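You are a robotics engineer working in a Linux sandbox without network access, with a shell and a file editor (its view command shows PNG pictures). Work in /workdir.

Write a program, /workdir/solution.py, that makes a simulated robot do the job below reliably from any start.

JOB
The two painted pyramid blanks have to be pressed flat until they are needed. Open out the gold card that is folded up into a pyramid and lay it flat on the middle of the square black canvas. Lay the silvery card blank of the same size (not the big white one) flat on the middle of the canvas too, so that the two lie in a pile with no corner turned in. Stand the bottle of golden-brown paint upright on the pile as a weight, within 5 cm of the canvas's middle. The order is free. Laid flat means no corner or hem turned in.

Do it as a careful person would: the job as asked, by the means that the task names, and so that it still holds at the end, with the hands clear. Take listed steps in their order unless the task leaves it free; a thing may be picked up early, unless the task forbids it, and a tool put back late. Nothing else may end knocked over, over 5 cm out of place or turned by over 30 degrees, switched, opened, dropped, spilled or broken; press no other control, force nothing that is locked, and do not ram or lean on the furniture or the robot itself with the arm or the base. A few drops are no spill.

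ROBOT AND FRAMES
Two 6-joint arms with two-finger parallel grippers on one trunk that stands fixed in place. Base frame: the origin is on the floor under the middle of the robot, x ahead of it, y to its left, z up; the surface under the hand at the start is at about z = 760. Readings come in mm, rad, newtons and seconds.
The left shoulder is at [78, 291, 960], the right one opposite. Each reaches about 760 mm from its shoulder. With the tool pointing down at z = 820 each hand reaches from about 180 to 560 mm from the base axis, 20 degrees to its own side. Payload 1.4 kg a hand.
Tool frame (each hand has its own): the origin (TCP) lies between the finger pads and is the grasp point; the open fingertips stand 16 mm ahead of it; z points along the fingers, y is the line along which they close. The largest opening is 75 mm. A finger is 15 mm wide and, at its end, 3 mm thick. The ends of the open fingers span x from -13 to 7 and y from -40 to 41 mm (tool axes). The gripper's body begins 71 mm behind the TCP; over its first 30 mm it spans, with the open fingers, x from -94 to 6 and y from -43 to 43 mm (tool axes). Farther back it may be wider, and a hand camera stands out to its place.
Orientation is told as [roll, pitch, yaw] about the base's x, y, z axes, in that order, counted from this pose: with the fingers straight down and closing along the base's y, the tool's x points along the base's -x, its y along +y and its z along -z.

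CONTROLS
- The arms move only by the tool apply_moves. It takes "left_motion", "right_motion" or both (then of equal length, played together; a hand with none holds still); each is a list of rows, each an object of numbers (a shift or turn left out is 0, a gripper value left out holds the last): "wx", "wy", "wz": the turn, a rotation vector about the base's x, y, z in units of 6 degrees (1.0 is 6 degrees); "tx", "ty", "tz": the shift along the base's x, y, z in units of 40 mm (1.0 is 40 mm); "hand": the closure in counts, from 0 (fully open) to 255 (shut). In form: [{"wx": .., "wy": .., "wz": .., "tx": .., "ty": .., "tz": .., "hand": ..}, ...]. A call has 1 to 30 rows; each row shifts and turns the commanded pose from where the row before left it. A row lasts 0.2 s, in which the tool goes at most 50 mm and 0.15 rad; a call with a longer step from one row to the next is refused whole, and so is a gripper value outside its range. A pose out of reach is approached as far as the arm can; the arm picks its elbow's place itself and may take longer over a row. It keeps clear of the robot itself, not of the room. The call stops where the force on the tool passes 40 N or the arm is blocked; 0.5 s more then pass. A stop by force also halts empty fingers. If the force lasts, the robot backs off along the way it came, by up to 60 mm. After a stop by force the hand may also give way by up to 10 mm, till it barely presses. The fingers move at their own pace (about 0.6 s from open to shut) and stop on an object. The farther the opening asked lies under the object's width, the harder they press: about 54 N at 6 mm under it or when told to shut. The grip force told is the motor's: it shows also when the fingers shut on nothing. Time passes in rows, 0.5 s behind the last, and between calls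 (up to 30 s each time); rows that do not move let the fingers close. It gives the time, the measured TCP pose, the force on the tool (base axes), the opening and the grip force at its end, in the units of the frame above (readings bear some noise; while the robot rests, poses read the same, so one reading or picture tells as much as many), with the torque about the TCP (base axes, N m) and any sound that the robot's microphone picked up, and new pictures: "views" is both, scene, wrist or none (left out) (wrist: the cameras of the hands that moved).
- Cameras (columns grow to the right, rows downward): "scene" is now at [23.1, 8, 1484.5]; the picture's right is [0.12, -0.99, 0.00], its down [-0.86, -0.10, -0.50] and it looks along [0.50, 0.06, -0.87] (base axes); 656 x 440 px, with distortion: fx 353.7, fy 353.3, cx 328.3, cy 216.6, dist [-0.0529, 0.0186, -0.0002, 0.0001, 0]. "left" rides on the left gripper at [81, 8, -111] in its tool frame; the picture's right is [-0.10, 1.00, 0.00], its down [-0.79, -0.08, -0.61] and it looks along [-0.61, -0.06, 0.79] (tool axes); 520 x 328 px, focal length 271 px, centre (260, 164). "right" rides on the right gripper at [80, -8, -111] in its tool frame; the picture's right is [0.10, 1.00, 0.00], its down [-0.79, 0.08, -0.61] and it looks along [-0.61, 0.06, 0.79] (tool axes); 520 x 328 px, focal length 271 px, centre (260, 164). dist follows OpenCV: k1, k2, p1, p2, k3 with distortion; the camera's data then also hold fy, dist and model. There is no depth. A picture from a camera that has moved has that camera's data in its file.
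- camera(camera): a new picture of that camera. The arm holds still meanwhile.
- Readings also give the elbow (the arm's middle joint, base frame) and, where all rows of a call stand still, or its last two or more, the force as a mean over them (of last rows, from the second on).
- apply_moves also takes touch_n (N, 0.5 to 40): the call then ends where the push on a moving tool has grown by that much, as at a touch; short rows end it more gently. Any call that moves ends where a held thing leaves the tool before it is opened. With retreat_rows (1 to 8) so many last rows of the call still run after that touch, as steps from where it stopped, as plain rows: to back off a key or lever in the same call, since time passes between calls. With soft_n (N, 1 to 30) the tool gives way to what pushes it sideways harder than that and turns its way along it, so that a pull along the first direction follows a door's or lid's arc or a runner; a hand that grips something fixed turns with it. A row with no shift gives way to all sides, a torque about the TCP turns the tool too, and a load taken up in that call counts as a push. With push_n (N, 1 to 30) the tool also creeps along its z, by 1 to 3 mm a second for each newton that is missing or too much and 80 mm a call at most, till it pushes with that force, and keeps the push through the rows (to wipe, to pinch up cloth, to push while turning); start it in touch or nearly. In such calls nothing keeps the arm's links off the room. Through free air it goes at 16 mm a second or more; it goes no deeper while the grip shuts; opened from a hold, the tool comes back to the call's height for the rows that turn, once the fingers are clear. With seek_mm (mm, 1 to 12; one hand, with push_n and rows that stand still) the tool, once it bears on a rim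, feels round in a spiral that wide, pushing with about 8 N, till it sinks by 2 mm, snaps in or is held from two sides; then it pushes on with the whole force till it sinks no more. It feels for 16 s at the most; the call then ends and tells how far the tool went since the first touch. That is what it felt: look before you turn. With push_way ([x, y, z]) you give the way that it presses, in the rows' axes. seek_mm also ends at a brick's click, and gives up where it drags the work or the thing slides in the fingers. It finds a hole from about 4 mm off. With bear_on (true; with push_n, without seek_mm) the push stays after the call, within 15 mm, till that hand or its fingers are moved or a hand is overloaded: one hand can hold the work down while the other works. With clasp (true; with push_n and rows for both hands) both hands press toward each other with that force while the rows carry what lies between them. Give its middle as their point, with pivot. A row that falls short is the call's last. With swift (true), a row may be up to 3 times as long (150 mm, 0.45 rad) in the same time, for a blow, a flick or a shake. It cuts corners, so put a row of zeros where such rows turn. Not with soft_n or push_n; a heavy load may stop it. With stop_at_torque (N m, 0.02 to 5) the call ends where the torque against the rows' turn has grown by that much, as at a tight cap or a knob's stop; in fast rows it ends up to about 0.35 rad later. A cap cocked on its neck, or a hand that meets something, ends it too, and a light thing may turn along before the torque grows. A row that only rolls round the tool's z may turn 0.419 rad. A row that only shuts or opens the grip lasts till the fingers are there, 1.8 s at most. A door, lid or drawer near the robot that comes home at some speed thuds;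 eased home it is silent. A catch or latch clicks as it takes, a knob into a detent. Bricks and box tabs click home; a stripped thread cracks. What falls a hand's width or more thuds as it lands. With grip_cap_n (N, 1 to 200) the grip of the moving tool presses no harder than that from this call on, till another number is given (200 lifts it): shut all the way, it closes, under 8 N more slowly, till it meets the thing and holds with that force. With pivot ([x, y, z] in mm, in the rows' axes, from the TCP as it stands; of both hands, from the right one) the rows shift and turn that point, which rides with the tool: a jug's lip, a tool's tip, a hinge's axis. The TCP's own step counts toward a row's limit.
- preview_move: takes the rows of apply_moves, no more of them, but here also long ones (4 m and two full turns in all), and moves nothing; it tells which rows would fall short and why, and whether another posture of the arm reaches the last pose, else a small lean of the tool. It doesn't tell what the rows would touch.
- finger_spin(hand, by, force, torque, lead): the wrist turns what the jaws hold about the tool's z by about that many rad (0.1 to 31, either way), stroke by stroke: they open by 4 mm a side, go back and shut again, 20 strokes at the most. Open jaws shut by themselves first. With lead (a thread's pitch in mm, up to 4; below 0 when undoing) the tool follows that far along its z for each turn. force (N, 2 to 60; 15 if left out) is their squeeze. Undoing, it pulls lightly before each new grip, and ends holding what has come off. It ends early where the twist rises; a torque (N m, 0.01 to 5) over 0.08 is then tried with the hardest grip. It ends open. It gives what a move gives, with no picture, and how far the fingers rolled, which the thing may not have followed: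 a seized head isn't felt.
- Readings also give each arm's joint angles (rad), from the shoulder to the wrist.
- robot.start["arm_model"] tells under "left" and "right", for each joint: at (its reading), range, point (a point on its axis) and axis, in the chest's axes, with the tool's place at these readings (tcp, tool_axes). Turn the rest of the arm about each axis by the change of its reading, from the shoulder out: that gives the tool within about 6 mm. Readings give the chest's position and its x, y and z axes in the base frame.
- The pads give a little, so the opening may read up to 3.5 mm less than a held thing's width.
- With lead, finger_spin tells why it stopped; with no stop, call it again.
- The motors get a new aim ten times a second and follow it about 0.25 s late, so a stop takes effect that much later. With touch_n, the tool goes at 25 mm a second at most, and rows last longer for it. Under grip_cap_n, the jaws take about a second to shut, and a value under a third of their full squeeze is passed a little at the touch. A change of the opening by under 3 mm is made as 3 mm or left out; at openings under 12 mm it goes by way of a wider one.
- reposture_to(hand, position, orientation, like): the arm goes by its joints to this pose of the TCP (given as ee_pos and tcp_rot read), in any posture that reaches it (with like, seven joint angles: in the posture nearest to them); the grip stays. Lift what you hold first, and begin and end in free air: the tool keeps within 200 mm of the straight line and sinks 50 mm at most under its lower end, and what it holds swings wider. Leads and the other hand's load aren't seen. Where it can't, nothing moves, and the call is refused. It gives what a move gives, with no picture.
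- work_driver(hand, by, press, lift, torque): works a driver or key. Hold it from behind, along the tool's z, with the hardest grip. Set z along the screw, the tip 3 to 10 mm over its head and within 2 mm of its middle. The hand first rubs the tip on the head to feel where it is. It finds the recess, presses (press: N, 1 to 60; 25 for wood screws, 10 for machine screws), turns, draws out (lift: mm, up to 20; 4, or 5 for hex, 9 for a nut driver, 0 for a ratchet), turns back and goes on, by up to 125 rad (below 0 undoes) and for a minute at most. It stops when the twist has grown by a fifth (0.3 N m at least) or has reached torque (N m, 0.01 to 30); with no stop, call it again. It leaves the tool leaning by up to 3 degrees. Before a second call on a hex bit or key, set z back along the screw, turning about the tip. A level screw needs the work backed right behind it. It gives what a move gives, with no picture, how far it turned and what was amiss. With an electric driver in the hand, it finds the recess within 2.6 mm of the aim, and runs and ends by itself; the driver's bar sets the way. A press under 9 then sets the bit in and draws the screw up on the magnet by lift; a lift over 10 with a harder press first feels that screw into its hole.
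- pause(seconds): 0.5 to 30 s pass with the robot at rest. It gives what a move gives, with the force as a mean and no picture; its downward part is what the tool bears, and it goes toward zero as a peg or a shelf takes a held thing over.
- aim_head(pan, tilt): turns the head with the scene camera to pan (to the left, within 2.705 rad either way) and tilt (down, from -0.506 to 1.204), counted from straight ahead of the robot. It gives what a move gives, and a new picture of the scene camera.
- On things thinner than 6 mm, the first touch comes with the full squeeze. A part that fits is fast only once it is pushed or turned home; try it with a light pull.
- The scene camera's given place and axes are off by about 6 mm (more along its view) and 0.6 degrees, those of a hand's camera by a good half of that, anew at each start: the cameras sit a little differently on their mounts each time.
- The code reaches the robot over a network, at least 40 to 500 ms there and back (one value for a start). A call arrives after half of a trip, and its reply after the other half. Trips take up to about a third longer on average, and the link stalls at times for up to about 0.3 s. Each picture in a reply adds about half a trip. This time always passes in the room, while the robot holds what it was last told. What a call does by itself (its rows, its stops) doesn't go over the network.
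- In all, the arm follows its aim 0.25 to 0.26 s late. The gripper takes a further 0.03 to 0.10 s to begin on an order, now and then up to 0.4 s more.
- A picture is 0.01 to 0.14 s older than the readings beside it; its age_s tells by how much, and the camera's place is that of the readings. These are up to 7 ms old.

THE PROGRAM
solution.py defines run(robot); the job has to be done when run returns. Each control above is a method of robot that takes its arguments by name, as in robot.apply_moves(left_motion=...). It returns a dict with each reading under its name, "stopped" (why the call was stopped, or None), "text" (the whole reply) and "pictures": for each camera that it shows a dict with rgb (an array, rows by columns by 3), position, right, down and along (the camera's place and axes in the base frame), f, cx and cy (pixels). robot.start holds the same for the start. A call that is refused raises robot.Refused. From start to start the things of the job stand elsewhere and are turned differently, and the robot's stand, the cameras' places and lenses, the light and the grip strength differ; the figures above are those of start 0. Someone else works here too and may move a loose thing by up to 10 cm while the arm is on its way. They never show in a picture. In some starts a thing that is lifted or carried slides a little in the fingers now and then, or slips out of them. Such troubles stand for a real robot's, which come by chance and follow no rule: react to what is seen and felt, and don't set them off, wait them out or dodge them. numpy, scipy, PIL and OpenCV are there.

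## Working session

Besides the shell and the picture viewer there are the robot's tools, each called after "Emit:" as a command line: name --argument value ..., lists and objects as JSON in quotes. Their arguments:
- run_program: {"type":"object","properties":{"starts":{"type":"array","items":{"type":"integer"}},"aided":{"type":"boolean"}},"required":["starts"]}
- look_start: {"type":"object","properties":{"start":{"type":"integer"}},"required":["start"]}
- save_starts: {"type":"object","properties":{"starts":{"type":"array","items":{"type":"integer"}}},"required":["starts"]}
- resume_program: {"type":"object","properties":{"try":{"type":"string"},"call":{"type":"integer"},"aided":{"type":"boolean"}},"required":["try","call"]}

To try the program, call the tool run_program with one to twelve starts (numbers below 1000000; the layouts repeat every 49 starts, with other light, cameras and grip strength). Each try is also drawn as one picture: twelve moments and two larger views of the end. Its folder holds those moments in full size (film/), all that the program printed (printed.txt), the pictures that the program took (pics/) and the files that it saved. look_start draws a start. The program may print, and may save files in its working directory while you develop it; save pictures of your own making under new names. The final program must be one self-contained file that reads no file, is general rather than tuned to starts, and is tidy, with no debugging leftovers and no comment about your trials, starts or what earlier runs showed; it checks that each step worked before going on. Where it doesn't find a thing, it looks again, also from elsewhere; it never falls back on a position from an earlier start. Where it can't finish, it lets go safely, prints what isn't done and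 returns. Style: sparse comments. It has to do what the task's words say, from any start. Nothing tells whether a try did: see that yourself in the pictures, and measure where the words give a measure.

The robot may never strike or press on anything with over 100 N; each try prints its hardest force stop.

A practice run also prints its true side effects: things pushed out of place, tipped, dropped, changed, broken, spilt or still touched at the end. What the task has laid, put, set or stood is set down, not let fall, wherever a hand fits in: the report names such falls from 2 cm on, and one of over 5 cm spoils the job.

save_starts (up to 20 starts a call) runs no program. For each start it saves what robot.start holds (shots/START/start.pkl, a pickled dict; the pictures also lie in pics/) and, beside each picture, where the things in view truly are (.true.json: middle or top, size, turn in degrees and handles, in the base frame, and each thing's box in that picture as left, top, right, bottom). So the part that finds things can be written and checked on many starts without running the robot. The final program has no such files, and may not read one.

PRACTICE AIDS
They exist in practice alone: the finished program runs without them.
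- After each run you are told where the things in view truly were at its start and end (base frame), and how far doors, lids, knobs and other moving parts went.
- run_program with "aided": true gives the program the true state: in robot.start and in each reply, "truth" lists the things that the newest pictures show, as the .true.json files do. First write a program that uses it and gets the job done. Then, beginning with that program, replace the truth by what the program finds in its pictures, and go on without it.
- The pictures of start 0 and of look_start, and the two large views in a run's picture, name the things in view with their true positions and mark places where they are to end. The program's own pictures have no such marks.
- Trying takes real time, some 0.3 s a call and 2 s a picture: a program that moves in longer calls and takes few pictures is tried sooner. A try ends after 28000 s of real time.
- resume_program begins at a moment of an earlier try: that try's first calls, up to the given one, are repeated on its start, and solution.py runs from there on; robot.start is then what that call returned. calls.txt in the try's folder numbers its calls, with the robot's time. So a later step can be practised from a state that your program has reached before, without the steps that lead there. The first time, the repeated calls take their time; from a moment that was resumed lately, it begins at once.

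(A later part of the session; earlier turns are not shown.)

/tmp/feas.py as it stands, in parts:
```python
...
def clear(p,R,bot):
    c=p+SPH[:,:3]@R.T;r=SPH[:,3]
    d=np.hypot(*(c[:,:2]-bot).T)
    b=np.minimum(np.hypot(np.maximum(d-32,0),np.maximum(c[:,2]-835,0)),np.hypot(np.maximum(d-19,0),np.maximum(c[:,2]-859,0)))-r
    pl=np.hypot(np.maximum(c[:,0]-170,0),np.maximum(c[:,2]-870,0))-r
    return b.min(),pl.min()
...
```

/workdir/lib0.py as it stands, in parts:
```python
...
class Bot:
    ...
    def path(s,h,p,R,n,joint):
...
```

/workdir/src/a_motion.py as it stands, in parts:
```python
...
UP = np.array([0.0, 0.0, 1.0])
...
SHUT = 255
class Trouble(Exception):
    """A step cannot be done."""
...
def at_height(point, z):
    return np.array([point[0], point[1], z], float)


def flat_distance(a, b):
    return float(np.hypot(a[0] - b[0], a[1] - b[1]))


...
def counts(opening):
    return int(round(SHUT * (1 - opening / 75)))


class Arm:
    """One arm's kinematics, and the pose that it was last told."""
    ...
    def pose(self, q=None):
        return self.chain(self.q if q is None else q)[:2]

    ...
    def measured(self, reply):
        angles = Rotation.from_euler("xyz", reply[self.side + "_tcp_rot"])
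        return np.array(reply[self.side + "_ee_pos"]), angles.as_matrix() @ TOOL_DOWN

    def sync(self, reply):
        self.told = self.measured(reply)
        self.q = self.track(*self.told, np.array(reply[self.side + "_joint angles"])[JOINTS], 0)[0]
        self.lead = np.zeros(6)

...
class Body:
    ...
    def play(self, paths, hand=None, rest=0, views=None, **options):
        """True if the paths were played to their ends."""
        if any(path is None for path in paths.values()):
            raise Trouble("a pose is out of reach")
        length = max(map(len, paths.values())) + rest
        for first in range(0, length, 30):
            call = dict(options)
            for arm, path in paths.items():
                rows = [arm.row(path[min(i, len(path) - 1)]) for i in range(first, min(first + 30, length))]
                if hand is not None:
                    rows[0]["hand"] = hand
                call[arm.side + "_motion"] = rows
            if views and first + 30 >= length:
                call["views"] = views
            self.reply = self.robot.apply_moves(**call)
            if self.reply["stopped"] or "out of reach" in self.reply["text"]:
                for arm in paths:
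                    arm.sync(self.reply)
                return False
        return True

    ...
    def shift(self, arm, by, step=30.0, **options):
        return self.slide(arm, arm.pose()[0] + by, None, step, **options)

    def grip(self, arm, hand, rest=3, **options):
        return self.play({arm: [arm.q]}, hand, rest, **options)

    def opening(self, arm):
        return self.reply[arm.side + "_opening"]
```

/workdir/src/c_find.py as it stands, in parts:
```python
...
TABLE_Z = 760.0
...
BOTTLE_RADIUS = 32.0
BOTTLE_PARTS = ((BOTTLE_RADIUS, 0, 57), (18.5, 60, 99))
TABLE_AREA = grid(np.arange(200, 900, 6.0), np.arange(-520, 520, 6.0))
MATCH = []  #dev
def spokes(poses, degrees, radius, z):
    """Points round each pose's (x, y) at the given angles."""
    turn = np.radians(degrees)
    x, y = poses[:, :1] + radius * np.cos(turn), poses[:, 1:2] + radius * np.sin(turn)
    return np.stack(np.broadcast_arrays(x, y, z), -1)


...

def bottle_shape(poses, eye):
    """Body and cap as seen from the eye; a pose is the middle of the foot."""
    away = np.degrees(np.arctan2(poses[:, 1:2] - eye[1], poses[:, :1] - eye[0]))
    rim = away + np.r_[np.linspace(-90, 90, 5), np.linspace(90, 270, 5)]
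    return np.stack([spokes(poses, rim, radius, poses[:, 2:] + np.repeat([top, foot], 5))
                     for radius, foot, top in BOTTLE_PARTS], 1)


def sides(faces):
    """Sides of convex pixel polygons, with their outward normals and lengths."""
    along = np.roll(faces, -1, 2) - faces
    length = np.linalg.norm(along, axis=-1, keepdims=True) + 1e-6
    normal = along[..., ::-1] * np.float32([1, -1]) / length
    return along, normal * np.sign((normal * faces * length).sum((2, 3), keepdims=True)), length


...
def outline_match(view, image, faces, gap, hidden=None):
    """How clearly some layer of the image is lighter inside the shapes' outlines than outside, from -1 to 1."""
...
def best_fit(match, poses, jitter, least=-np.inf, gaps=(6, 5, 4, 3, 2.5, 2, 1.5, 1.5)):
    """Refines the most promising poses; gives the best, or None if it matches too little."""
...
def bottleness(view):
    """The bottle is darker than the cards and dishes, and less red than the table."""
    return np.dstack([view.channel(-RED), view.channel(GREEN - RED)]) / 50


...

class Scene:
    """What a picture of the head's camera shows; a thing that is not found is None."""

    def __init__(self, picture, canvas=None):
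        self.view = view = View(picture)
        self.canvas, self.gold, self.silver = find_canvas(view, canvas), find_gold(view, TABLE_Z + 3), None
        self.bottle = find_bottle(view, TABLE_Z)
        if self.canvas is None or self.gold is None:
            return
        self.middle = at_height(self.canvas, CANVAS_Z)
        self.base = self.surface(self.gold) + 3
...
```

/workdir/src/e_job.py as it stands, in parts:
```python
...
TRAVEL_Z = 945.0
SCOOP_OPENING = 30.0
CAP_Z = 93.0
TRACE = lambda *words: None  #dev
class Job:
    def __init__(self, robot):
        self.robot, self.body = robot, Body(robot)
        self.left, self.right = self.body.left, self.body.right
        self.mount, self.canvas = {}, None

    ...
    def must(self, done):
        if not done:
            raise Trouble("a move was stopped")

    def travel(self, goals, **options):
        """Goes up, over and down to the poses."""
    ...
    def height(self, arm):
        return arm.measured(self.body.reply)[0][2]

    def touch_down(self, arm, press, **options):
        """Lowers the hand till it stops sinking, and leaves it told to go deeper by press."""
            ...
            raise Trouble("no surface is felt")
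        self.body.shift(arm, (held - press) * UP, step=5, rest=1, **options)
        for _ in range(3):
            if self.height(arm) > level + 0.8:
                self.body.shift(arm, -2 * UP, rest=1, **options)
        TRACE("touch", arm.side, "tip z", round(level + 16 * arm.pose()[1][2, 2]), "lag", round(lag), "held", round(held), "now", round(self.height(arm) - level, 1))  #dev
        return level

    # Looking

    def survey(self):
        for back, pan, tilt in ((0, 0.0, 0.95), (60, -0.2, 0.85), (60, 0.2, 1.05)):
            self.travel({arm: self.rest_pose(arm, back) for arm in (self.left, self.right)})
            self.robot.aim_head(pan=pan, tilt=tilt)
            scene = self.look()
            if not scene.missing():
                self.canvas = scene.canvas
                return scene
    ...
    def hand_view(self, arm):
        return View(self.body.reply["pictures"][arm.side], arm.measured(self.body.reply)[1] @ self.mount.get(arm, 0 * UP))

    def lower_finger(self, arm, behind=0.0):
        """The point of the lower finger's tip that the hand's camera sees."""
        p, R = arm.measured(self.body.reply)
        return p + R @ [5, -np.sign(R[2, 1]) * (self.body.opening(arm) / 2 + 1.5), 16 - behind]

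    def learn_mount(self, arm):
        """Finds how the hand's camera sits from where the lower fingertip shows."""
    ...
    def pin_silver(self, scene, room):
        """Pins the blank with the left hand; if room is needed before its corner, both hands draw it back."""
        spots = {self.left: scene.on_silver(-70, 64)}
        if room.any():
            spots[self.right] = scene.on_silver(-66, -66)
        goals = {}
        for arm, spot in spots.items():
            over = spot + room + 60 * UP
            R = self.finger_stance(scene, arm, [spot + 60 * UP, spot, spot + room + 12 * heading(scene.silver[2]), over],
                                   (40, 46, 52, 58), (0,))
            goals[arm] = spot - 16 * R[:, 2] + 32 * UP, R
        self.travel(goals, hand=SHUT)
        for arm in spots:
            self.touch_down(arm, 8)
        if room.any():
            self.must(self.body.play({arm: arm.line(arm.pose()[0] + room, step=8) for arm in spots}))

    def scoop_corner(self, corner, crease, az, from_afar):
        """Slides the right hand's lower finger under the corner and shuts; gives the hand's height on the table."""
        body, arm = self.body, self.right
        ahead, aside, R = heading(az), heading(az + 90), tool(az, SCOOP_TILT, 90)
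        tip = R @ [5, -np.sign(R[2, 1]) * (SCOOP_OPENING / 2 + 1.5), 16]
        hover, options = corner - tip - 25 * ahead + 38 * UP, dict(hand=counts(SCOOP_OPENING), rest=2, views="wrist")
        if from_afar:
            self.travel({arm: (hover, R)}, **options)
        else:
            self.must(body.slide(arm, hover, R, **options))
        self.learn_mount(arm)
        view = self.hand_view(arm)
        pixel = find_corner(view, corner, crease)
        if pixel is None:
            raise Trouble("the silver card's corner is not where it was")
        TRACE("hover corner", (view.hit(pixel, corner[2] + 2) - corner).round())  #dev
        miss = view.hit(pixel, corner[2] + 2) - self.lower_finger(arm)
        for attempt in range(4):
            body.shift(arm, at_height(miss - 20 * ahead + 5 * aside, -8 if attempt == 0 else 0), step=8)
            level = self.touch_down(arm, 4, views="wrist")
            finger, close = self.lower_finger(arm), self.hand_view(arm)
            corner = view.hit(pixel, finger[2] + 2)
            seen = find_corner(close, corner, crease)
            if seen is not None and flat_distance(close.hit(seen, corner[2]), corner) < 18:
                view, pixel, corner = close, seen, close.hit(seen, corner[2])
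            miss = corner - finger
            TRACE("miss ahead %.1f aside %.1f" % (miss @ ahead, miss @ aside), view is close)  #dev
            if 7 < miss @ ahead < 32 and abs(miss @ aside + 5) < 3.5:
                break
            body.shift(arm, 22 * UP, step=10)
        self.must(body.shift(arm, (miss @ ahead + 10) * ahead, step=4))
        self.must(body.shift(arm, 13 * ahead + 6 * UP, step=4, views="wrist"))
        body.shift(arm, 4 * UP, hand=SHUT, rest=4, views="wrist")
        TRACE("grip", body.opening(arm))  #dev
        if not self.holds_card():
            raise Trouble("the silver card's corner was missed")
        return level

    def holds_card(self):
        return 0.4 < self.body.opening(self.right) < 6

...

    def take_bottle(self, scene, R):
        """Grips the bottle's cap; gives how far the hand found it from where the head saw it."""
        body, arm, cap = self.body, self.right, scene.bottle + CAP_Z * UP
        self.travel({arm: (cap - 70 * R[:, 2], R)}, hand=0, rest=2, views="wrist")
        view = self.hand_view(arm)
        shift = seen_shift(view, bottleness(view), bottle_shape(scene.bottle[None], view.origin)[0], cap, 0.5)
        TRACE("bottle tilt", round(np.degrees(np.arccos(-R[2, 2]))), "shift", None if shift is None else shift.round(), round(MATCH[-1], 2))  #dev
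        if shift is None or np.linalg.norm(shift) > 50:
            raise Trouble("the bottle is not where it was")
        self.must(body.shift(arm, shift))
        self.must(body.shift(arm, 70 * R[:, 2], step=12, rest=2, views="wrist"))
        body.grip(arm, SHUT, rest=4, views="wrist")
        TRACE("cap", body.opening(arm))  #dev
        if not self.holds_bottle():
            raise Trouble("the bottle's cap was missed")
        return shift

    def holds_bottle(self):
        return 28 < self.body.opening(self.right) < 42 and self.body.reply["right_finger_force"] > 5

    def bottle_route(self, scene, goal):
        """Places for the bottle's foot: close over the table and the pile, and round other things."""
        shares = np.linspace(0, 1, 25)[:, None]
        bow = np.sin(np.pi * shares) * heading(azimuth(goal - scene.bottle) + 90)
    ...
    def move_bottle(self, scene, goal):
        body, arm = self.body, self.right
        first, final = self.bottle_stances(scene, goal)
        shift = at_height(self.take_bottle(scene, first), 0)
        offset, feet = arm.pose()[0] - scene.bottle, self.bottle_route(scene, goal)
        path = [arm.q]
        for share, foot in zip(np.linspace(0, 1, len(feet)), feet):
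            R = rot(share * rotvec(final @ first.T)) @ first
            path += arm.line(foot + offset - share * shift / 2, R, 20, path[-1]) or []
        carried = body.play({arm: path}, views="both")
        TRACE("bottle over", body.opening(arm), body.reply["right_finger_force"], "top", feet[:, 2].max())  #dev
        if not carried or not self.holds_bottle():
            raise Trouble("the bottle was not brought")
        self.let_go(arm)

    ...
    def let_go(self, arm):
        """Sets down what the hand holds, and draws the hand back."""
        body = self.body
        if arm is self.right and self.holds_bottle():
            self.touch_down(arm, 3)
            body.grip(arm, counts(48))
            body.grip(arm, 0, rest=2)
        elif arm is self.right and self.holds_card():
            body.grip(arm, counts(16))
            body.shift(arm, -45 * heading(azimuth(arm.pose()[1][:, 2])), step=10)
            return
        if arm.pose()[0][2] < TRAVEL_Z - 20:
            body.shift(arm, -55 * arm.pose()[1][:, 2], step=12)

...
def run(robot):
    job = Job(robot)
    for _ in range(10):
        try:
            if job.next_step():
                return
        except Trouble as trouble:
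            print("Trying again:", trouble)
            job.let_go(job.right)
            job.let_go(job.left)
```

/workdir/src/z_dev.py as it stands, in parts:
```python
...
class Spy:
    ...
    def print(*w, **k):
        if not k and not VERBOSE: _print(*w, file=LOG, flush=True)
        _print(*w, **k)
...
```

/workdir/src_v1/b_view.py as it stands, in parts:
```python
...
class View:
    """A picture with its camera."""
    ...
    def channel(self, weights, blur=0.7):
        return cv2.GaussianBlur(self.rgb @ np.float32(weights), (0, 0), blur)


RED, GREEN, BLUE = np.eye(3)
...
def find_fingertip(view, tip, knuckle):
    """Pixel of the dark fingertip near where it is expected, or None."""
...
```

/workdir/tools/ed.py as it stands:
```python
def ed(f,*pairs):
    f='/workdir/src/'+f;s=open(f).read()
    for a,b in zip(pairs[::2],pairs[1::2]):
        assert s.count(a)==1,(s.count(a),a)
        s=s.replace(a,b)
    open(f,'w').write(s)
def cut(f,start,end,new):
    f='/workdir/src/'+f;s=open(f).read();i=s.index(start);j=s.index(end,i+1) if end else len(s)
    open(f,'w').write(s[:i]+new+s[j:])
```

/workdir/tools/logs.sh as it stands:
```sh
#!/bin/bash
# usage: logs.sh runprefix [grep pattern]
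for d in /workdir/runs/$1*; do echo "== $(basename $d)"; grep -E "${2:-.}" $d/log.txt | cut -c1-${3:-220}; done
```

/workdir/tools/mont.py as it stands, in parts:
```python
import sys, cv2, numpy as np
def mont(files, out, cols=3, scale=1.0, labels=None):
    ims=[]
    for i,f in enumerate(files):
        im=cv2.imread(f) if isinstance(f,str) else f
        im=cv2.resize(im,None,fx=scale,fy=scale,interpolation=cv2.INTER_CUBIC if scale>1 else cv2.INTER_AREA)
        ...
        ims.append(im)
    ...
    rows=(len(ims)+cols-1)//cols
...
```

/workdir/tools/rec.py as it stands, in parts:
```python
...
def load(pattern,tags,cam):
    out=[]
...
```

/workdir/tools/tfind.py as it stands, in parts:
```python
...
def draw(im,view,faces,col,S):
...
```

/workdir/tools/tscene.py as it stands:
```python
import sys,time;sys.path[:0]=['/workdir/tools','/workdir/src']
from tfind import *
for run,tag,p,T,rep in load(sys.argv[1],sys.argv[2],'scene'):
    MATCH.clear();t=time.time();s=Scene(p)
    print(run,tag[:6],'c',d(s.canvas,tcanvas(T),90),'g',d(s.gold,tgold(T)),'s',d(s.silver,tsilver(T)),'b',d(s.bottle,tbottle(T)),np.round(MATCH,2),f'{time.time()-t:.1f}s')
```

```bash
cd /workdir; tools/logs.sh 023 'TRUE|room|miss|grip|STOP|Trying|shift|over|aside to|None' 150
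```

```text
== 023_start50
    TRUE can [378 105] sil [316  27] az -15 top 7 open 1.0 gold [353  37] az 178 top 91 open 0.73 bot [ 216 -366] z 0.0 tilt 0
room [30.  0.  0.] az 35 bottle gap 138 [30. 17. 19. 45. 59. 73.] {'snag': 1.1, 'way': 23.2, 'askew': 4.1, 'brush': 0.0, 'stand': 0.0, 'bottle': 0.0, 
hover corner [32.  8.  2.]
miss ahead -5.1 aside 8.3 True
miss ahead 22.6 aside -5.3 True
  STOP call 36 stopped in row 9 (right hand): the force on the tool passed its limit at 40 N (the readings are from after the stop); the commanded pos
Trying again: a move was stopped
    TRUE can [378 105] sil [355  27] az -16 top 3 open 1.0 gold [362  39] az 179 top 87 open 0.75 bot [ 216 -366] z 0.0 tilt 0
room [0. 0. 0.] az 34 bottle gap 139 [29. 16. 18. 32. 53. 72.] {'snag': 0.6, 'way': 23.6, 'askew': 4.1, 'brush': 0.0, 'stand': 0.0, 'bottle': 0.0, 'cl
hover corner [27. 10.  2.]
miss ahead -6.4 aside 9.2 True
miss ahead 24.2 aside -6.0 True
grip 1.4
    TRUE can [378 105] sil [9 7] az 26 top 54 open 1.0 gold [12 35] az -134 top 103 open 0.75 bot [ 216 -366] z 0.0 tilt 0
    TRUE can [378 105] sil [-5  1] az 27 top 19 open 1.0 gold [-0 33] az -135 top 103 open 0.76 bot [ 216 -366] z 0.0 tilt 0
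gold shift [12. -7. 17.] 0.44
    TRUE can [378 105] sil [-3 -3] az 27 top 21 open 1.0 gold [-25   5] az -135 top 51 open 1.0 bot [ 216 -366] z 0.0 tilt 0
gold shift [ 16. -12.   1.] 0.33
bottle tilt 30 shift [ 8. -3.  8.] 0.66
bottle over 35.6 49.9 top 798.0
    TRUE can [378 105] sil [ 0 -6] az 26 top 20 open 1.0 gold [-23  -1] az -136 top 22 open 1.0 bot [-14  -8] z 17.0 tilt 0
== 023_start54
    TRUE can [415  56] sil [279  76] az -15 top 3 open 1.0 gold [313  86] az 178 top 87 open 0.75 bot [ 252 -206] z 0.0 tilt 0
room [ 70. -20.   0.] az 31 bottle gap 45 [30. 18. 18. 24. 49. 64.] {'snag': 0.2, 'way': 22.3, 'askew': 3.1, 'brush': 0.0, 'stand': 0.0, 'bottle': 0.0
hover corner [-1. 10.  2.]
miss ahead 0.5 aside 2.5 False
miss ahead 19.3 aside -4.4 False
grip 1.4
    TRUE can [415  56] sil [-5 12] az 16 top 47 open 1.0 gold [23 34] az -147 top 100 open 0.8 bot [ 252 -206] z 0.0 tilt 0
    TRUE can [415  56] sil [-2  4] az 17 top 19 open 1.0 gold [29 30] az -147 top 101 open 0.79 bot [ 252 -206] z 0.0 tilt 0
gold shift [11. -9. -1.] 0.49
    TRUE can [415  56] sil [-2  2] az 17 top 21 open 1.0 gold [-2 15] az -148 top 49 open 1.0 bot [ 252 -206] z 0.0 tilt 0
gold shift [ 16. -12.  -7.] 0.36
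bottle tilt 46 shift [ 3.  3. 16.] 0.63
bottle over 35.2 51.6 top 798.0
    TRUE can [415  56] sil [1 1] az 17 top 20 open 1.0 gold [-1 11] az -149 top 23 open 1.0 bot [-7 -8] z 17.0 tilt 0
== 023_start66
    TRUE can [386 182] sil [308   0] az -15 top 7 open 1.0 gold [345  10] az 178 top 91 open 0.73 bot [  92 -222] z 0.0 tilt 0
room [30.  0.  0.] az 37 bottle gap -25 [30. 16. 19. 24. 52. 71.] {'snag': 2.6, 'way': 22.5, 'askew': 4.1, 'brush': 0.0, 'stand': 0.0, 'bottle': 8.0, 
aside to [ 525. -165.  760.]
bottle tilt 30 shift [ 20.  16. -14.] 0.63
bottle over 32.0 52.2 top 795.7507880196267
    TRUE can [386 182] sil [308   0] az -15 top 7 open 1.0 gold [345  10] az 178 top 91 open 0.73 bot [ 126 -346] z 0.0 tilt 0
room [30.  0.  0.] az 37 bottle gap 67 [30. 18. 19. 28. 48. 70.] {'snag': 2.4, 'way': 22.5, 'askew': 4.0, 'brush': 0.0, 'stand': 0.0, 'bottle': 0.0, '
hover corner [18. 13.  2.]
miss ahead 16.3 aside -1.3 True
miss ahead 23.9 aside -3.2 True
grip 1.7
    TRUE can [386 182] sil [13  8] az 24 top 51 open 1.0 gold [36 39] az -139 top 101 open 0.78 bot [ 126 -346] z 0.0 tilt 0
    TRUE can [386 182] sil [-2 -2] az 25 top 20 open 1.0 gold [24 32] az -139 top 102 open 0.77 bot [ 126 -346] z 0.0 tilt 0
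gold shift [  8.  10. -11.] 0.6
    TRUE can [386 182] sil [ 3 -4] az 24 top 21 open 1.0 gold [-1 10] az -140 top 48 open 1.0 bot [ 126 -346] z 0.0 tilt 0
gold shift [  3.  13. -11.] 0.3
bottle tilt 30 shift [ 22.  11. -13.] 0.62
  STOP call 99 stopped in row 8 (right hand): the held thing left the tool; the commanded pose is now the measured one 
bottle over 0.0 38.6 top 798.0
Trying again: the bottle was not brought
    TRUE can [386 182] sil [ 8 -6] az 24 top 21 open 1.0 gold [4 9] az -140 top 47 open 1.0 bot [  86 -287] z 0.0 tilt 0
gold shift [ -3.  11. -17.] 0.25
bottle tilt 30 shift [ 20.  13. -12.] 0.62
Trying again: the bottle's cap was missed
    TRUE can [386 182] sil [ 7 -8] az 24 top 21 open 1.0 gold [-0  6] az -140 top 47 open 1.0 bot [  51 -306] z 0.0 tilt 0
gold shift [  5.  11. -14.] 0.3
bottle tilt 30 shift [ 17.  11. -10.] 0.64
bottle over 33.7 51.8 top 798.0
    TRUE can [386 182] sil [11 -9] az 22 top 20 open 1.0 gold [3 3] az -142 top 23 open 1.0 bot [-17 -19] z 16.0 tilt 1
== 023_start97
    TRUE can [ 447 -100] sil [163 331] az 30 top 7 open 1.0 gold [181 363] az -137 top 91 open 0.73 bot [ 289 -103] z 0.0 tilt 0
room [ 0. 10.  0.] az 57 bottle gap 167 [75. 75. 71. 63. 56. 56.] {'snag': 0.0, 'way': 20.5, 'askew': 3.5, 'brush': 0.1, 'stand': 0.0, 'bottle': 0.0, 
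hover corner [31. -6.  2.]
miss ahead 3.1 aside 8.3 True
miss ahead 21.9 aside -2.5 True
grip 0.3
Trying again: the silver card's corner was missed
[42] LOOK can [448. -91.  76.] sil None gold [285, 0, 404, 88] bot None [0.85 0.36 0.39 0.28]
    TRUE can [ 447 -100] sil [-193 -361] az -39 top 276 open 0.17 gold [266  25] az -98 top 108 open 0.6 bot [ 289 -103] z 0.0 tilt 0
[45] LOOK can [450. -92.  76.] sil None gold [290, 2, 289, 84] bot None [0.84 0.38 0.38 0.27]
    TRUE can [ 447 -100] sil [-231 -340] az -43 top 276 open 0.36 gold [266  25] az -98 top 108 open 0.6 bot [ 289 -103] z 0.0 tilt 0
[48] LOOK can [447. -91.  76.] sil [266, -74, 172, 0] gold [259, -77, 172, 19] bot None [0.85 0.46 0.39 0.5 ]
    TRUE can [ 447 -100] sil [-230 -340] az -43 top 276 open 0.36 gold [266  25] az -98 top 108 open 0.6 bot [ 289 -103] z 0.0 tilt 0
Trying again: not found: bottle
[51] LOOK can [448. -91.  76.] sil None gold [259, -76, 172, 20] bot None [0.85 0.47 0.39 0.48]
    TRUE can [ 447 -100] sil [-192 -360] az -39 top 273 open 0.17 gold [266  25] az -98 top 108 open 0.6 bot [ 289 -103] z 0.0 tilt 0
[54] LOOK can [450. -92.  76.] sil None gold [258, -75, 173, 21] bot None [0.84 0.47 0.36 0.45]
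    TRUE can [ 447 -100] sil [-230 -341] az -43 top 277 open 0.36 gold [266  25] az -98 top 108 open 0.6 bot [ 289 -103] z 0.0 tilt 0
[57] LOOK can [447. -91.  76.] sil None gold [259, -77, 173, 17] bot None [0.85 0.46 0.39 0.49]
    TRUE can [ 447 -100] sil [-230 -341] az -43 top 277 open 0.36 gold [266  25] az -98 top 108 open 0.6 bot [ 289 -103] z 0.0 tilt 0
Trying again: not found: silver card, bottle
[60] LOOK can [448. -91.  76.] sil None gold [258, -76, 172, 21] bot None [0.85 0.47 0.39 0.48]
    TRUE can [ 447 -100] sil [-192 -361] az -39 top 273 open 0.18 gold [266  25] az -98 top 108 open 0.6 bot [ 289 -103] z 0.0 tilt 0
[63] LOOK can [450. -92.  76.] sil None gold [290, 1, 289, 84] bot None [0.84 0.38 0.38 0.27]
    TRUE can [ 447 -100] sil [-230 -342] az -43 top 276 open 0.36 gold [266  25] az -98 top 108 open 0.6 bot [ 289 -103] z 0.0 tilt 0
[66] LOOK can [447. -91.  76.] sil None gold [260, -77, 173, 17] bot None [0.86 0.46 0.39 0.48]
    TRUE can [ 447 -100] sil [-230 -342] az -43 top 275 open 0.36 gold [266  25] az -98 top 108 open 0.6 bot [ 289 -103] z 0.0 tilt 0
Trying again: not found: silver card, bottle
[69] LOOK can [448. -91.  76.] sil None gold [259, -76, 172, 21] bot None [0.86 0.47 0.39 0.47]
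    TRUE can [ 447 -100] sil [-191 -360] az -39 top 272 open 0.18 gold [266  25] az -98 top 108 open 0.6 bot [ 289 -103] z 0.0 tilt 0
[72] LOOK can [450. -92.  76.] sil None gold [286, 1, 404, 88] bot None [0.84 0.37 0.37 0.28]
    TRUE can [ 447 -100] sil [-230 -342] az -43 top 275 open 0.36 gold [266  25] az -98 top 108 open 0.6 bot [ 289 -103] z 0.0 tilt 0
[75] LOOK can [447. -91.  76.] sil None gold [260, -78, 172, 18] bot None [0.85 0.46 0.39 0.49]
    TRUE can [ 447 -100] sil [-229 -341] az -43 top 275 open 0.36 gold [266  25] az -98 top 108 open 0.6 bot [ 289 -103] z 0.0 tilt 0
Trying again: not found: silver card, bottle
[78] LOOK can [449. -91.  76.] sil None gold [290, -2, 288, 85] bot None [0.85 0.38 0.39 0.29]
    TRUE can [ 447 -100] sil [-192 -360] az -39 top 273 open 0.18 gold [266  25] az -98 top 108 open 0.6 bot [ 289 -103] z 0.0 tilt 0
[81] LOOK can [450. -92.  76.] sil None gold [286, 1, 404, 88] bot None [0.84 0.37 0.37 0.28]
    TRUE can [ 447 -100] sil [-230 -342] az -43 top 276 open 0.36 gold [266  25] az -98 top 108 open 0.6 bot [ 289 -103] z 0.0 tilt 0
[84] LOOK can [447. -91.  76.] sil None gold [259, -77, 172, 20] bot None [0.85 0.47 0.39 0.49]
    TRUE can [ 447 -100] sil [-230 -341] az -43 top 276 open 0.36 gold [266  25] az -98 top 108 open 0.6 bot [ 289 -103] z 0.0 tilt 0
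Trying again: not found: silver card, bottle
[87] LOOK can [448. -91.  76.] sil None gold [290, -1, 287, 84] bot None [0.85 0.39 0.39 0.29]
    TRUE can [ 447 -100] sil [-193 -359] az -39 top 273 open 0.18 gold [266  25] az -98 top 108 open 0.6 bot [ 289 -103] z 0.0 tilt 0
[90] LOOK can [450. -92.  76.] sil None gold [290, 2, 287, 84] bot None [0.84 0.38 0.37 0.27]
    TRUE can [ 447 -100] sil [-230 -340] az -42 top 277 open 0.36 gold [266  25] az -98 top 108 open 0.6 bot [ 289 -103] z 0.0 tilt 0
[93] LOOK can [447. -91.  76.] sil None gold [260, -78, 172, 17] bot None [0.85 0.46 0.39 0.49]
    TRUE can [ 447 -100] sil [-231 -339] az -43 top 277 open 0.36 gold [266  25] az -98 top 108 open 0.6 bot [ 289 -103] z 0.0 tilt 0
Trying again: not found: silver card, bottle
[96] LOOK can [448. -91.  76.] sil None gold [291, -1, 288, 84] bot None [0.85 0.39 0.38 0.28]
    TRUE can [ 447 -100] sil [-192 -359] az -39 top 273 open 0.18 gold [266  25] az -98 top 108 open 0.6 bot [ 289 -103] z 0.0 tilt 0
[99] LOOK can [450. -92.  76.] sil None gold [290, 1, 287, 85] bot None [0.84 0.39 0.36 0.26]
    TRUE can [ 447 -100] sil [-229 -340] az -43 top 276 open 0.35 gold [266  25] az -98 top 108 open 0.6 bot [ 289 -103] z 0.0 tilt 0
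[102] LOOK can [446. -91.  76.] sil None gold [260, -77, 173, 18] bot None [0.85 0.46 0.4  0.48]
    TRUE can [ 447 -100] sil [-230 -340] az -42 top 276 open 0.35 gold [266  25] az -98 top 108 open 0.6 bot [ 289 -103] z 0.0 tilt 0
Trying again: not found: silver card, bottle
[105] LOOK can [448. -91.  76.] sil None gold [258, -76, 172, 22] bot None [0.85 0.46 0.39 0.48]
    TRUE can [ 447 -100] sil [-193 -360] az -39 top 274 open 0.17 gold [266  25] az -98 top 108 open 0.6 bot [ 289 -103] z 0.0 tilt 0
[108] LOOK can [450. -92.  76.] sil None gold [286, 1, 404, 88] bot None [0.84 0.38 0.37 0.27]
    TRUE can [ 447 -100] sil [-231 -339] az -43 top 275 open 0.36 gold [266  25] az -98 top 108 open 0.6 bot [ 289 -103] z 0.0 tilt 0
[111] LOOK can [447. -91.  76.] sil None gold [259, -77, 173, 19] bot None [0.85 0.46 0.39 0.48]
    TRUE can [ 447 -100] sil [-231 -339] az -43 top 275 open 0.36 gold [266  25] az -98 top 108 open 0.6 bot [ 289 -103] z 0.0 tilt 0
Trying again: not found: silver card, bottle
[114] LOOK can [448. -91.  76.] sil [264, -73, 172, 0] gold [256, -75, 171, 25] bot None [0.86 0.46 0.39 0.52]
    TRUE can [ 447 -100] sil [-192 -361] az -39 top 274 open 0.17 gold [266  25] az -98 top 108 open 0.6 bot [ 289 -103] z 0.0 tilt 0
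[117] LOOK can [450. -92.  76.] sil None gold [258, -75, 173, 21] bot None [0.83 0.46 0.37 0.45]
    TRUE can [ 447 -100] sil [-231 -340] az -43 top 277 open 0.36 gold [266  25] az -98 top 108 open 0.6 bot [ 289 -103] z 0.0 tilt 0
[120] LOOK can [447. -91.  76.] sil None gold [259, -77, 172, 18] bot None [0.85 0.46 0.39 0.49]
    TRUE can [ 447 -100] sil [-231 -340] az -43 top 277 open 0.36 gold [266  25] az -98 top 108 open 0.6 bot [ 289 -103] z 0.0 tilt 0
Trying again: not found: silver card, bottle
```

```bash
cd /workdir; python - <<'E'
import sys;sys.path.insert(0,'tools')
from rec import load
from mont import mont
D=load('023_start66','take_bottle','right')+load('023_start5','take_bottle','right')
mont([d[2]['rgb'][:250,110:410,::-1].copy() for d in D],'view/a.png',6,0.92,[d[0][9:]+' '+str(d[4]['right_opening']) for d in D])
E
grep -h touch runs/023_start{50,66,54}/log.txt | awk '{printf "%s %s %s|", $2,$5,$7}'
```

```text
left 772 -3|right 774 -1|right 787 -2|right 787 -1|left 772 12|right 787 -3|right 788 -6|left 783 12|left 784 11|right 862 -12|right 824 -7|left 749 -5|right 761 -2|right 773 -3|right 774 -3|left 770 -4|left 767 -4|left 770 5|left 770 6|right 853 -6|left 763 -3|right 782 -4|right 792 -2|right 792 1|left 780 -3|left 779 -4|right 872 -9|
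```

View /workdir/view/a.png

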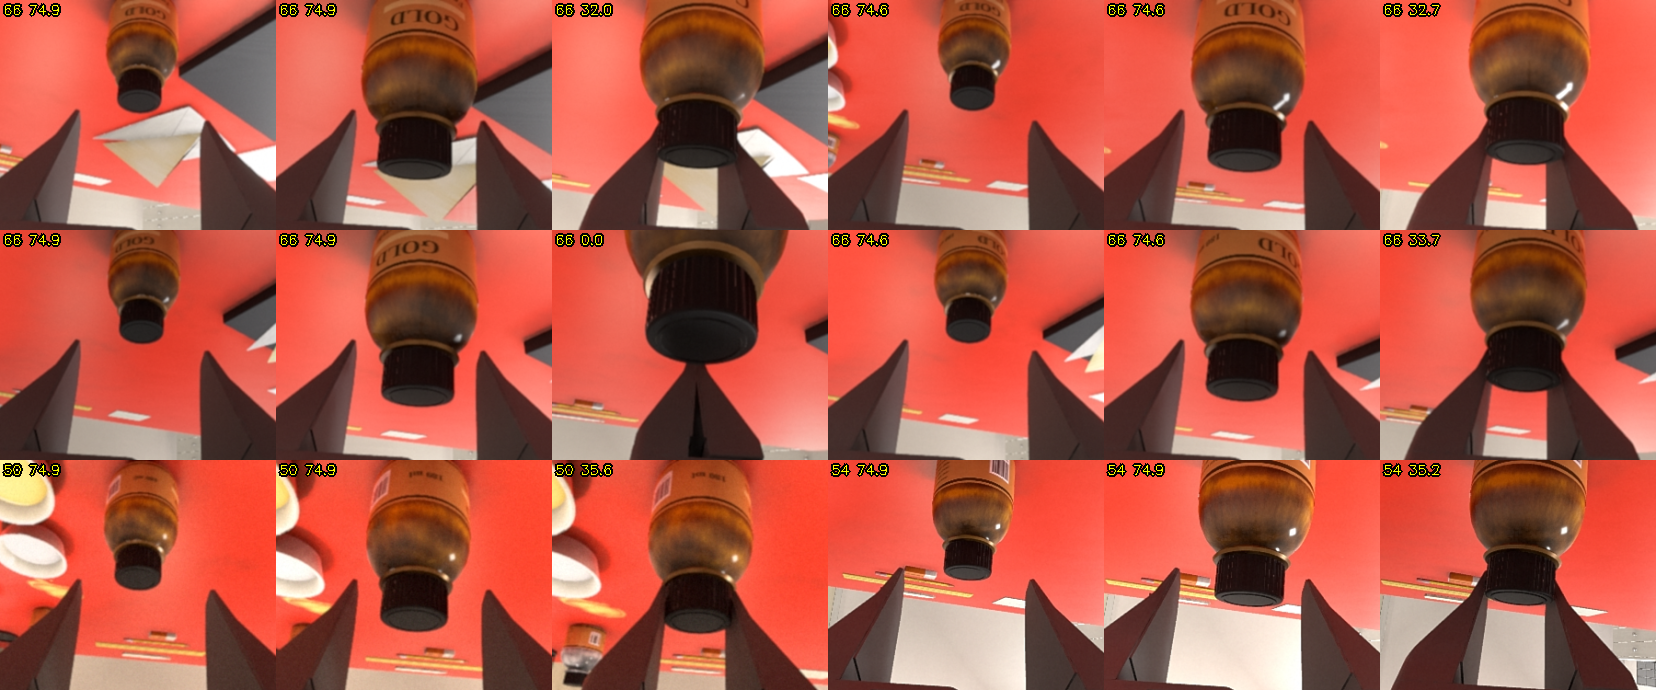

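```bash
cd /workdir; python - <<'E'
import sys;sys.path.insert(0,'tools')
from ed import *
ed('c_find.py','BOTTLE_PARTS = ((BOTTLE_RADIUS, 0, 57), (18.5, 60, 99))','''CAP = ((18.5, 80, 18.5, 99),)
BOTTLE = ((BOTTLE_RADIUS, 0, BOTTLE_RADIUS, 55), (BOTTLE_RADIUS, 55, 23, 74)) + CAP''')
cut('c_find.py','def bottle_shape','def sides','''def bottle_shape(poses, eye, parts=BOTTLE):
    """Round parts (radius and height of foot and top) as seen from the eye; a pose is the middle of the bottle's foot."""
    away = np.degrees(np.arctan2(poses[:, 1:2] - eye[1], poses[:, :1] - eye[0]))
    rim = away + np.r_[np.linspace(-100, 100, 8), np.linspace(100, 260, 6)]
    halves = [np.repeat([part[2:], part[:2]], (8, 6), 0).T for part in parts]
    return np.stack([spokes(poses, rim, radius, poses[:, 2:] + z) for radius, z in halves], 1)


''')
ed('c_find.py','''

class Scene:''','''

def find_cap(view, foot):
    """Where the bottle's foot is, judged by its cap in a close picture, or None."""
    dark = -np.log(view.channel(RED) + 15) / 0.7
    poses = foot + np.random.default_rng(4).normal(size=(6000, 3)) * 10
    return best_fit(lambda p, gap: outline_match(view, dark, bottle_shape(p, view.origin, CAP), gap),
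                    poses, (4, 4, 4), 0.4, (8, 6, 4, 3, 2, 1.5, 1.2, 1.2))


class Scene:''')
E
cat > tools/tcap.py <<'E'
import sys,time,pickle;sys.path[:0]=['/workdir/tools','/workdir/src']
from tfind import *
st=pickle.load(open('/workdir/shots/0/start.pkl','rb'));arm=Arm(st,'right');ims=[]
D=load(sys.argv[1],'take_bottle','right')
for i,(run,tag,p,T,rep) in enumerate(D):
    P,R=arm.measured(rep);v=View(p);o=rep['right_opening']
    if i%3==0:
        tip=P+R@[5,-o/2-1.5,16];px=find_fingertip(v,tip,P+R@[5,-o/2-1.5,-24]);mount=np.zeros(3)
        if px is not None:
            ray=v.ray(px);mount=(tip-v.origin-ray*np.linalg.norm(tip-v.origin)/np.linalg.norm(ray))@R
        print(run,'mount',mount.round(1),end=' ')
    v=View(p,R@mount);MATCH.clear()
    f=find_cap(v,P+R[:,2]*(70 if i%3==0 else 0)-91*UP)
    print(None if f is None else ((f+91*UP-P)@R).round(),round(MATCH[-1],2),end=' ' if i%3<2 else f' o {o}\n')
    if f is not None and i%3==1:
        im=cv2.resize(p['rgb'][:,:,::-1],None,fx=2,fy=2,interpolation=cv2.INTER_CUBIC);draw(im,v,bottle_shape(f[None],v.origin)[0],(0,255,0),2);ims.append(im[:420,370:670].copy())
mont(ims,'/workdir/view/a.png',6,0.9,['']*len(ims))
E
python tools/tcap.py 023; grep -h mount runs/023_start{50,54,66}/log.txt | tr '\n' ' '; python tools/tscene.py 019 survey
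```

```text
023_start50 mount [ 2.4 -4.1  0.5] [-12.  -2.  67.] 0.73 [ 2. -3. -1.] 0.69 [ 4.  2. -5.] 0.57 o 35.6
023_start54 mount [-3.7 -3.4 -2.9] [-10.  -1.  58.] 0.73 [ 7. -1.  1.] 0.56 [12. -6. -8.] 0.56 o 35.2
023_start66 mount [-2.  -2.1 -1.7] [-13.   0.  87.] 0.78 [  1.  -2. -14.] 0.77 [ 12.   0. -17.] 0.6 o 32.0
023_start66 mount [-2.3 -1.9 -1.8] [-9.  4. 85.] 0.8 [  3.  -1. -10.] 0.76 [ 12.  -0. -15.] 0.6 o 32.7
023_start66 mount [-2.5 -2.1 -2. ] [-13.   2.  86.] 0.81 [ -1.  -0. -10.] 0.77 None 0.34 o 0.0
023_start66 mount [-2.4 -2.1 -1.9] [-11.   1.  83.] 0.81 [ 1. -2. -8.] 0.78 [ 9. -1. -9.] 0.62 o 33.7
mount [ 2.  -4.4  1. ] mount [ 2.1 -4.5  1.1] mount [-3.  -0.  -1.7] mount [-2.2 -1.4 -1.3] 019_start21 survey c [0,-3,0] g [-7,0,-2,2] s [-3,-2,0,0] b [4,0,0] [0.8  0.77 0.84 0.79] 1.0s
019_start26 survey c [-3,16,0] g [3,21,-2,1] s [2,20,0,0] b [-1,15,0] [0.76 0.72 0.84 0.77] 1.2s
019_start9 survey c [-6,11,0] g [-5,17,-1,1] s [-3,16,0,0] b [-2,14,0] [0.73 0.78 0.82 0.8 ] 1.3s
```

View /workdir/view/a.png

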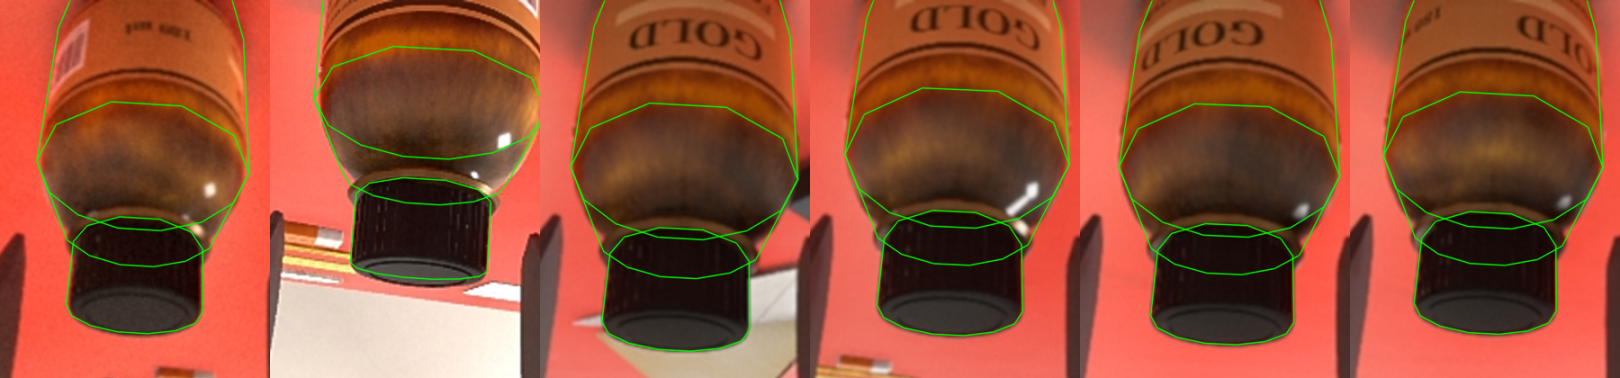

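```bash
cd /workdir
python - <<'E'
import sys;sys.path.insert(0,'tools')
from ed import *
ed('a_motion.py','''                for arm in paths:
                    arm.sync(self.reply)''','''                self.left.sync(self.reply)
                self.right.sync(self.reply)''')
cut('c_find.py','def find_cap','class Scene','''def find_bottle_close(view, foot, parts, spread):
    """The middle of the bottle's foot, judged by these parts of it in a hand's picture, or None."""
    image = -np.log(view.channel(RED) + 15) / 0.7 if parts is CAP else bottleness(view)
    poses = foot + np.random.default_rng(4).normal(size=(10000, 3)) * spread
    return best_fit(lambda p, gap: outline_match(view, image, bottle_shape(p, view.origin, parts), gap),
                    poses, (4, 4, 4), 0.45, (10, 7, 5, 3, 2, 1.5, 1.2, 1.2))


''')
ed('e_job.py','CAP_Z = 93.0','CAP_Z = 91.0\nPAD = np.array([-4.0, 0.0, 7.0])',
 'self.mount, self.canvas = {}, None','self.mount, self.canvas, self.felt_table = {}, None, TABLE_Z + 8',
 '[5, -np.sign(R[2, 1]) * (self.body.opening(arm) / 2 + 1.5), 16 - behind]','[5, -self.body.opening(arm) / 2 - 1.5, 16 - behind]',
 '0.4 < self.body.opening(self.right) < 6','0.15 < self.body.opening(self.right) < 6',
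 'spot - 16 * R[:, 2] + 32 * UP','spot - 16 * R[:, 2] + 42 * UP',
 '''            self.touch_down(arm, 8)
        if room.any():
''','''            level = self.touch_down(arm, 8)
        if room.any():
            self.felt_table = level + 16 * self.right.pose()[1][2, 2] + TABLE_Z - spots[self.right][2]
''')
cut('e_job.py','        tip = R @ [5, -np.sign','        if from_afar','''        tip = R @ [5, -SCOOP_OPENING / 2 - 1.5, 16]
        corner = corner + (self.felt_table - TABLE_Z) * UP
        hover, options = corner - tip - 25 * ahead + 32 * UP, dict(hand=counts(SCOOP_OPENING), rest=2, views="wrist")
''')
ed('e_job.py','miss - 20 * ahead + 5 * aside, -8 if attempt == 0 else 0)','miss - 15 * ahead + 5 * aside, -5 if attempt == 0 else 0)',
 '7 < miss @ ahead < 32','5 < miss @ ahead < 26',
 '''        self.must(body.shift(arm, (miss @ ahead + 10) * ahead, step=4))
''','''        self.creep(arm, (miss @ ahead + 9) * ahead, level)
''','''    # Looking
''','''    def creep(self, arm, way, level):
        """Slides a fingertip over the table in short steps, easing off where it sticks and sinking where it floats."""
        def behind():
            return (arm.pose()[0] - arm.measured(self.body.reply)[0]) @ way / np.linalg.norm(way)

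        steps, usual = int(np.linalg.norm(way) / 6) + 1, behind()
        log = []  #dev
        for _ in range(steps):
            rise = 2.0 if behind() > usual + 4.5 else -1.5 if self.height(arm) > level + 0.8 else 0.0
            self.must(self.body.shift(arm, way / steps + rise * UP, step=4))
            log.append("%.0f/%.1f/%.0f" % (behind() - usual, self.height(arm) - level, np.linalg.norm(self.body.reply["right_contact_force"])))  #dev
        TRACE("creep", *log)  #dev

    # Looking
''')
cut('e_job.py','    def take_bottle','    def holds_bottle','''    def take_bottle(self, scene, R):
        """Grips the bottle's cap; gives where the hand found the bottle's foot."""
        body, arm, foot = self.body, self.right, scene.bottle
        self.travel({arm: (foot + CAP_Z * UP - R @ PAD - 65 * R[:, 2], R)}, hand=0, rest=2, views="wrist")
        if arm not in self.mount:
            self.learn_mount(arm)
        for parts, spread, short in ((BOTTLE, 18, 25), (CAP, 8, 0), (CAP, 5, 0), (CAP, 5, 0)):
            seen = find_bottle_close(self.hand_view(arm), foot, parts, spread)
            if seen is None or flat_distance(seen, foot) > 3 * spread:
                raise Trouble("the bottle is not where it was")
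            foot = seen
            miss = foot + CAP_Z * UP - R @ PAD - short * R[:, 2] - arm.measured(body.reply)[0]
            TRACE("bottle tilt", round(np.degrees(np.arccos(-R[2, 2]))), "shift", (foot - scene.bottle).round(), "miss", (miss @ R).round(), round(MATCH[-1], 2))  #dev
            if np.linalg.norm(miss) < 3.5:
                break
            self.must(body.shift(arm, miss, step=10, rest=2, views="wrist"))
        body.grip(arm, SHUT, rest=4)
        TRACE("cap", body.opening(arm))  #dev
        if not self.holds_bottle():
            raise Trouble("the bottle's cap was missed")
        return foot

''')
ed('e_job.py','shift = at_height(self.take_bottle(scene, first), 0)','shift = at_height(self.take_bottle(scene, first) - scene.bottle, 0)')
cut('e_job.py','        elif arm is self.right and self.holds_card():','        if arm.pose()[0][2] < TRAVEL_Z - 20','''        elif arm is self.right and body.opening(arm) < 10:
            body.grip(arm, counts(16))
''')
ed('e_job.py','''            print("Trying again:", trouble)
''','''            print("Trying again:", trouble)
            if str(trouble).startswith("not found"): return  #dev
''')
E
python build.py
```

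```text
(no output)
```

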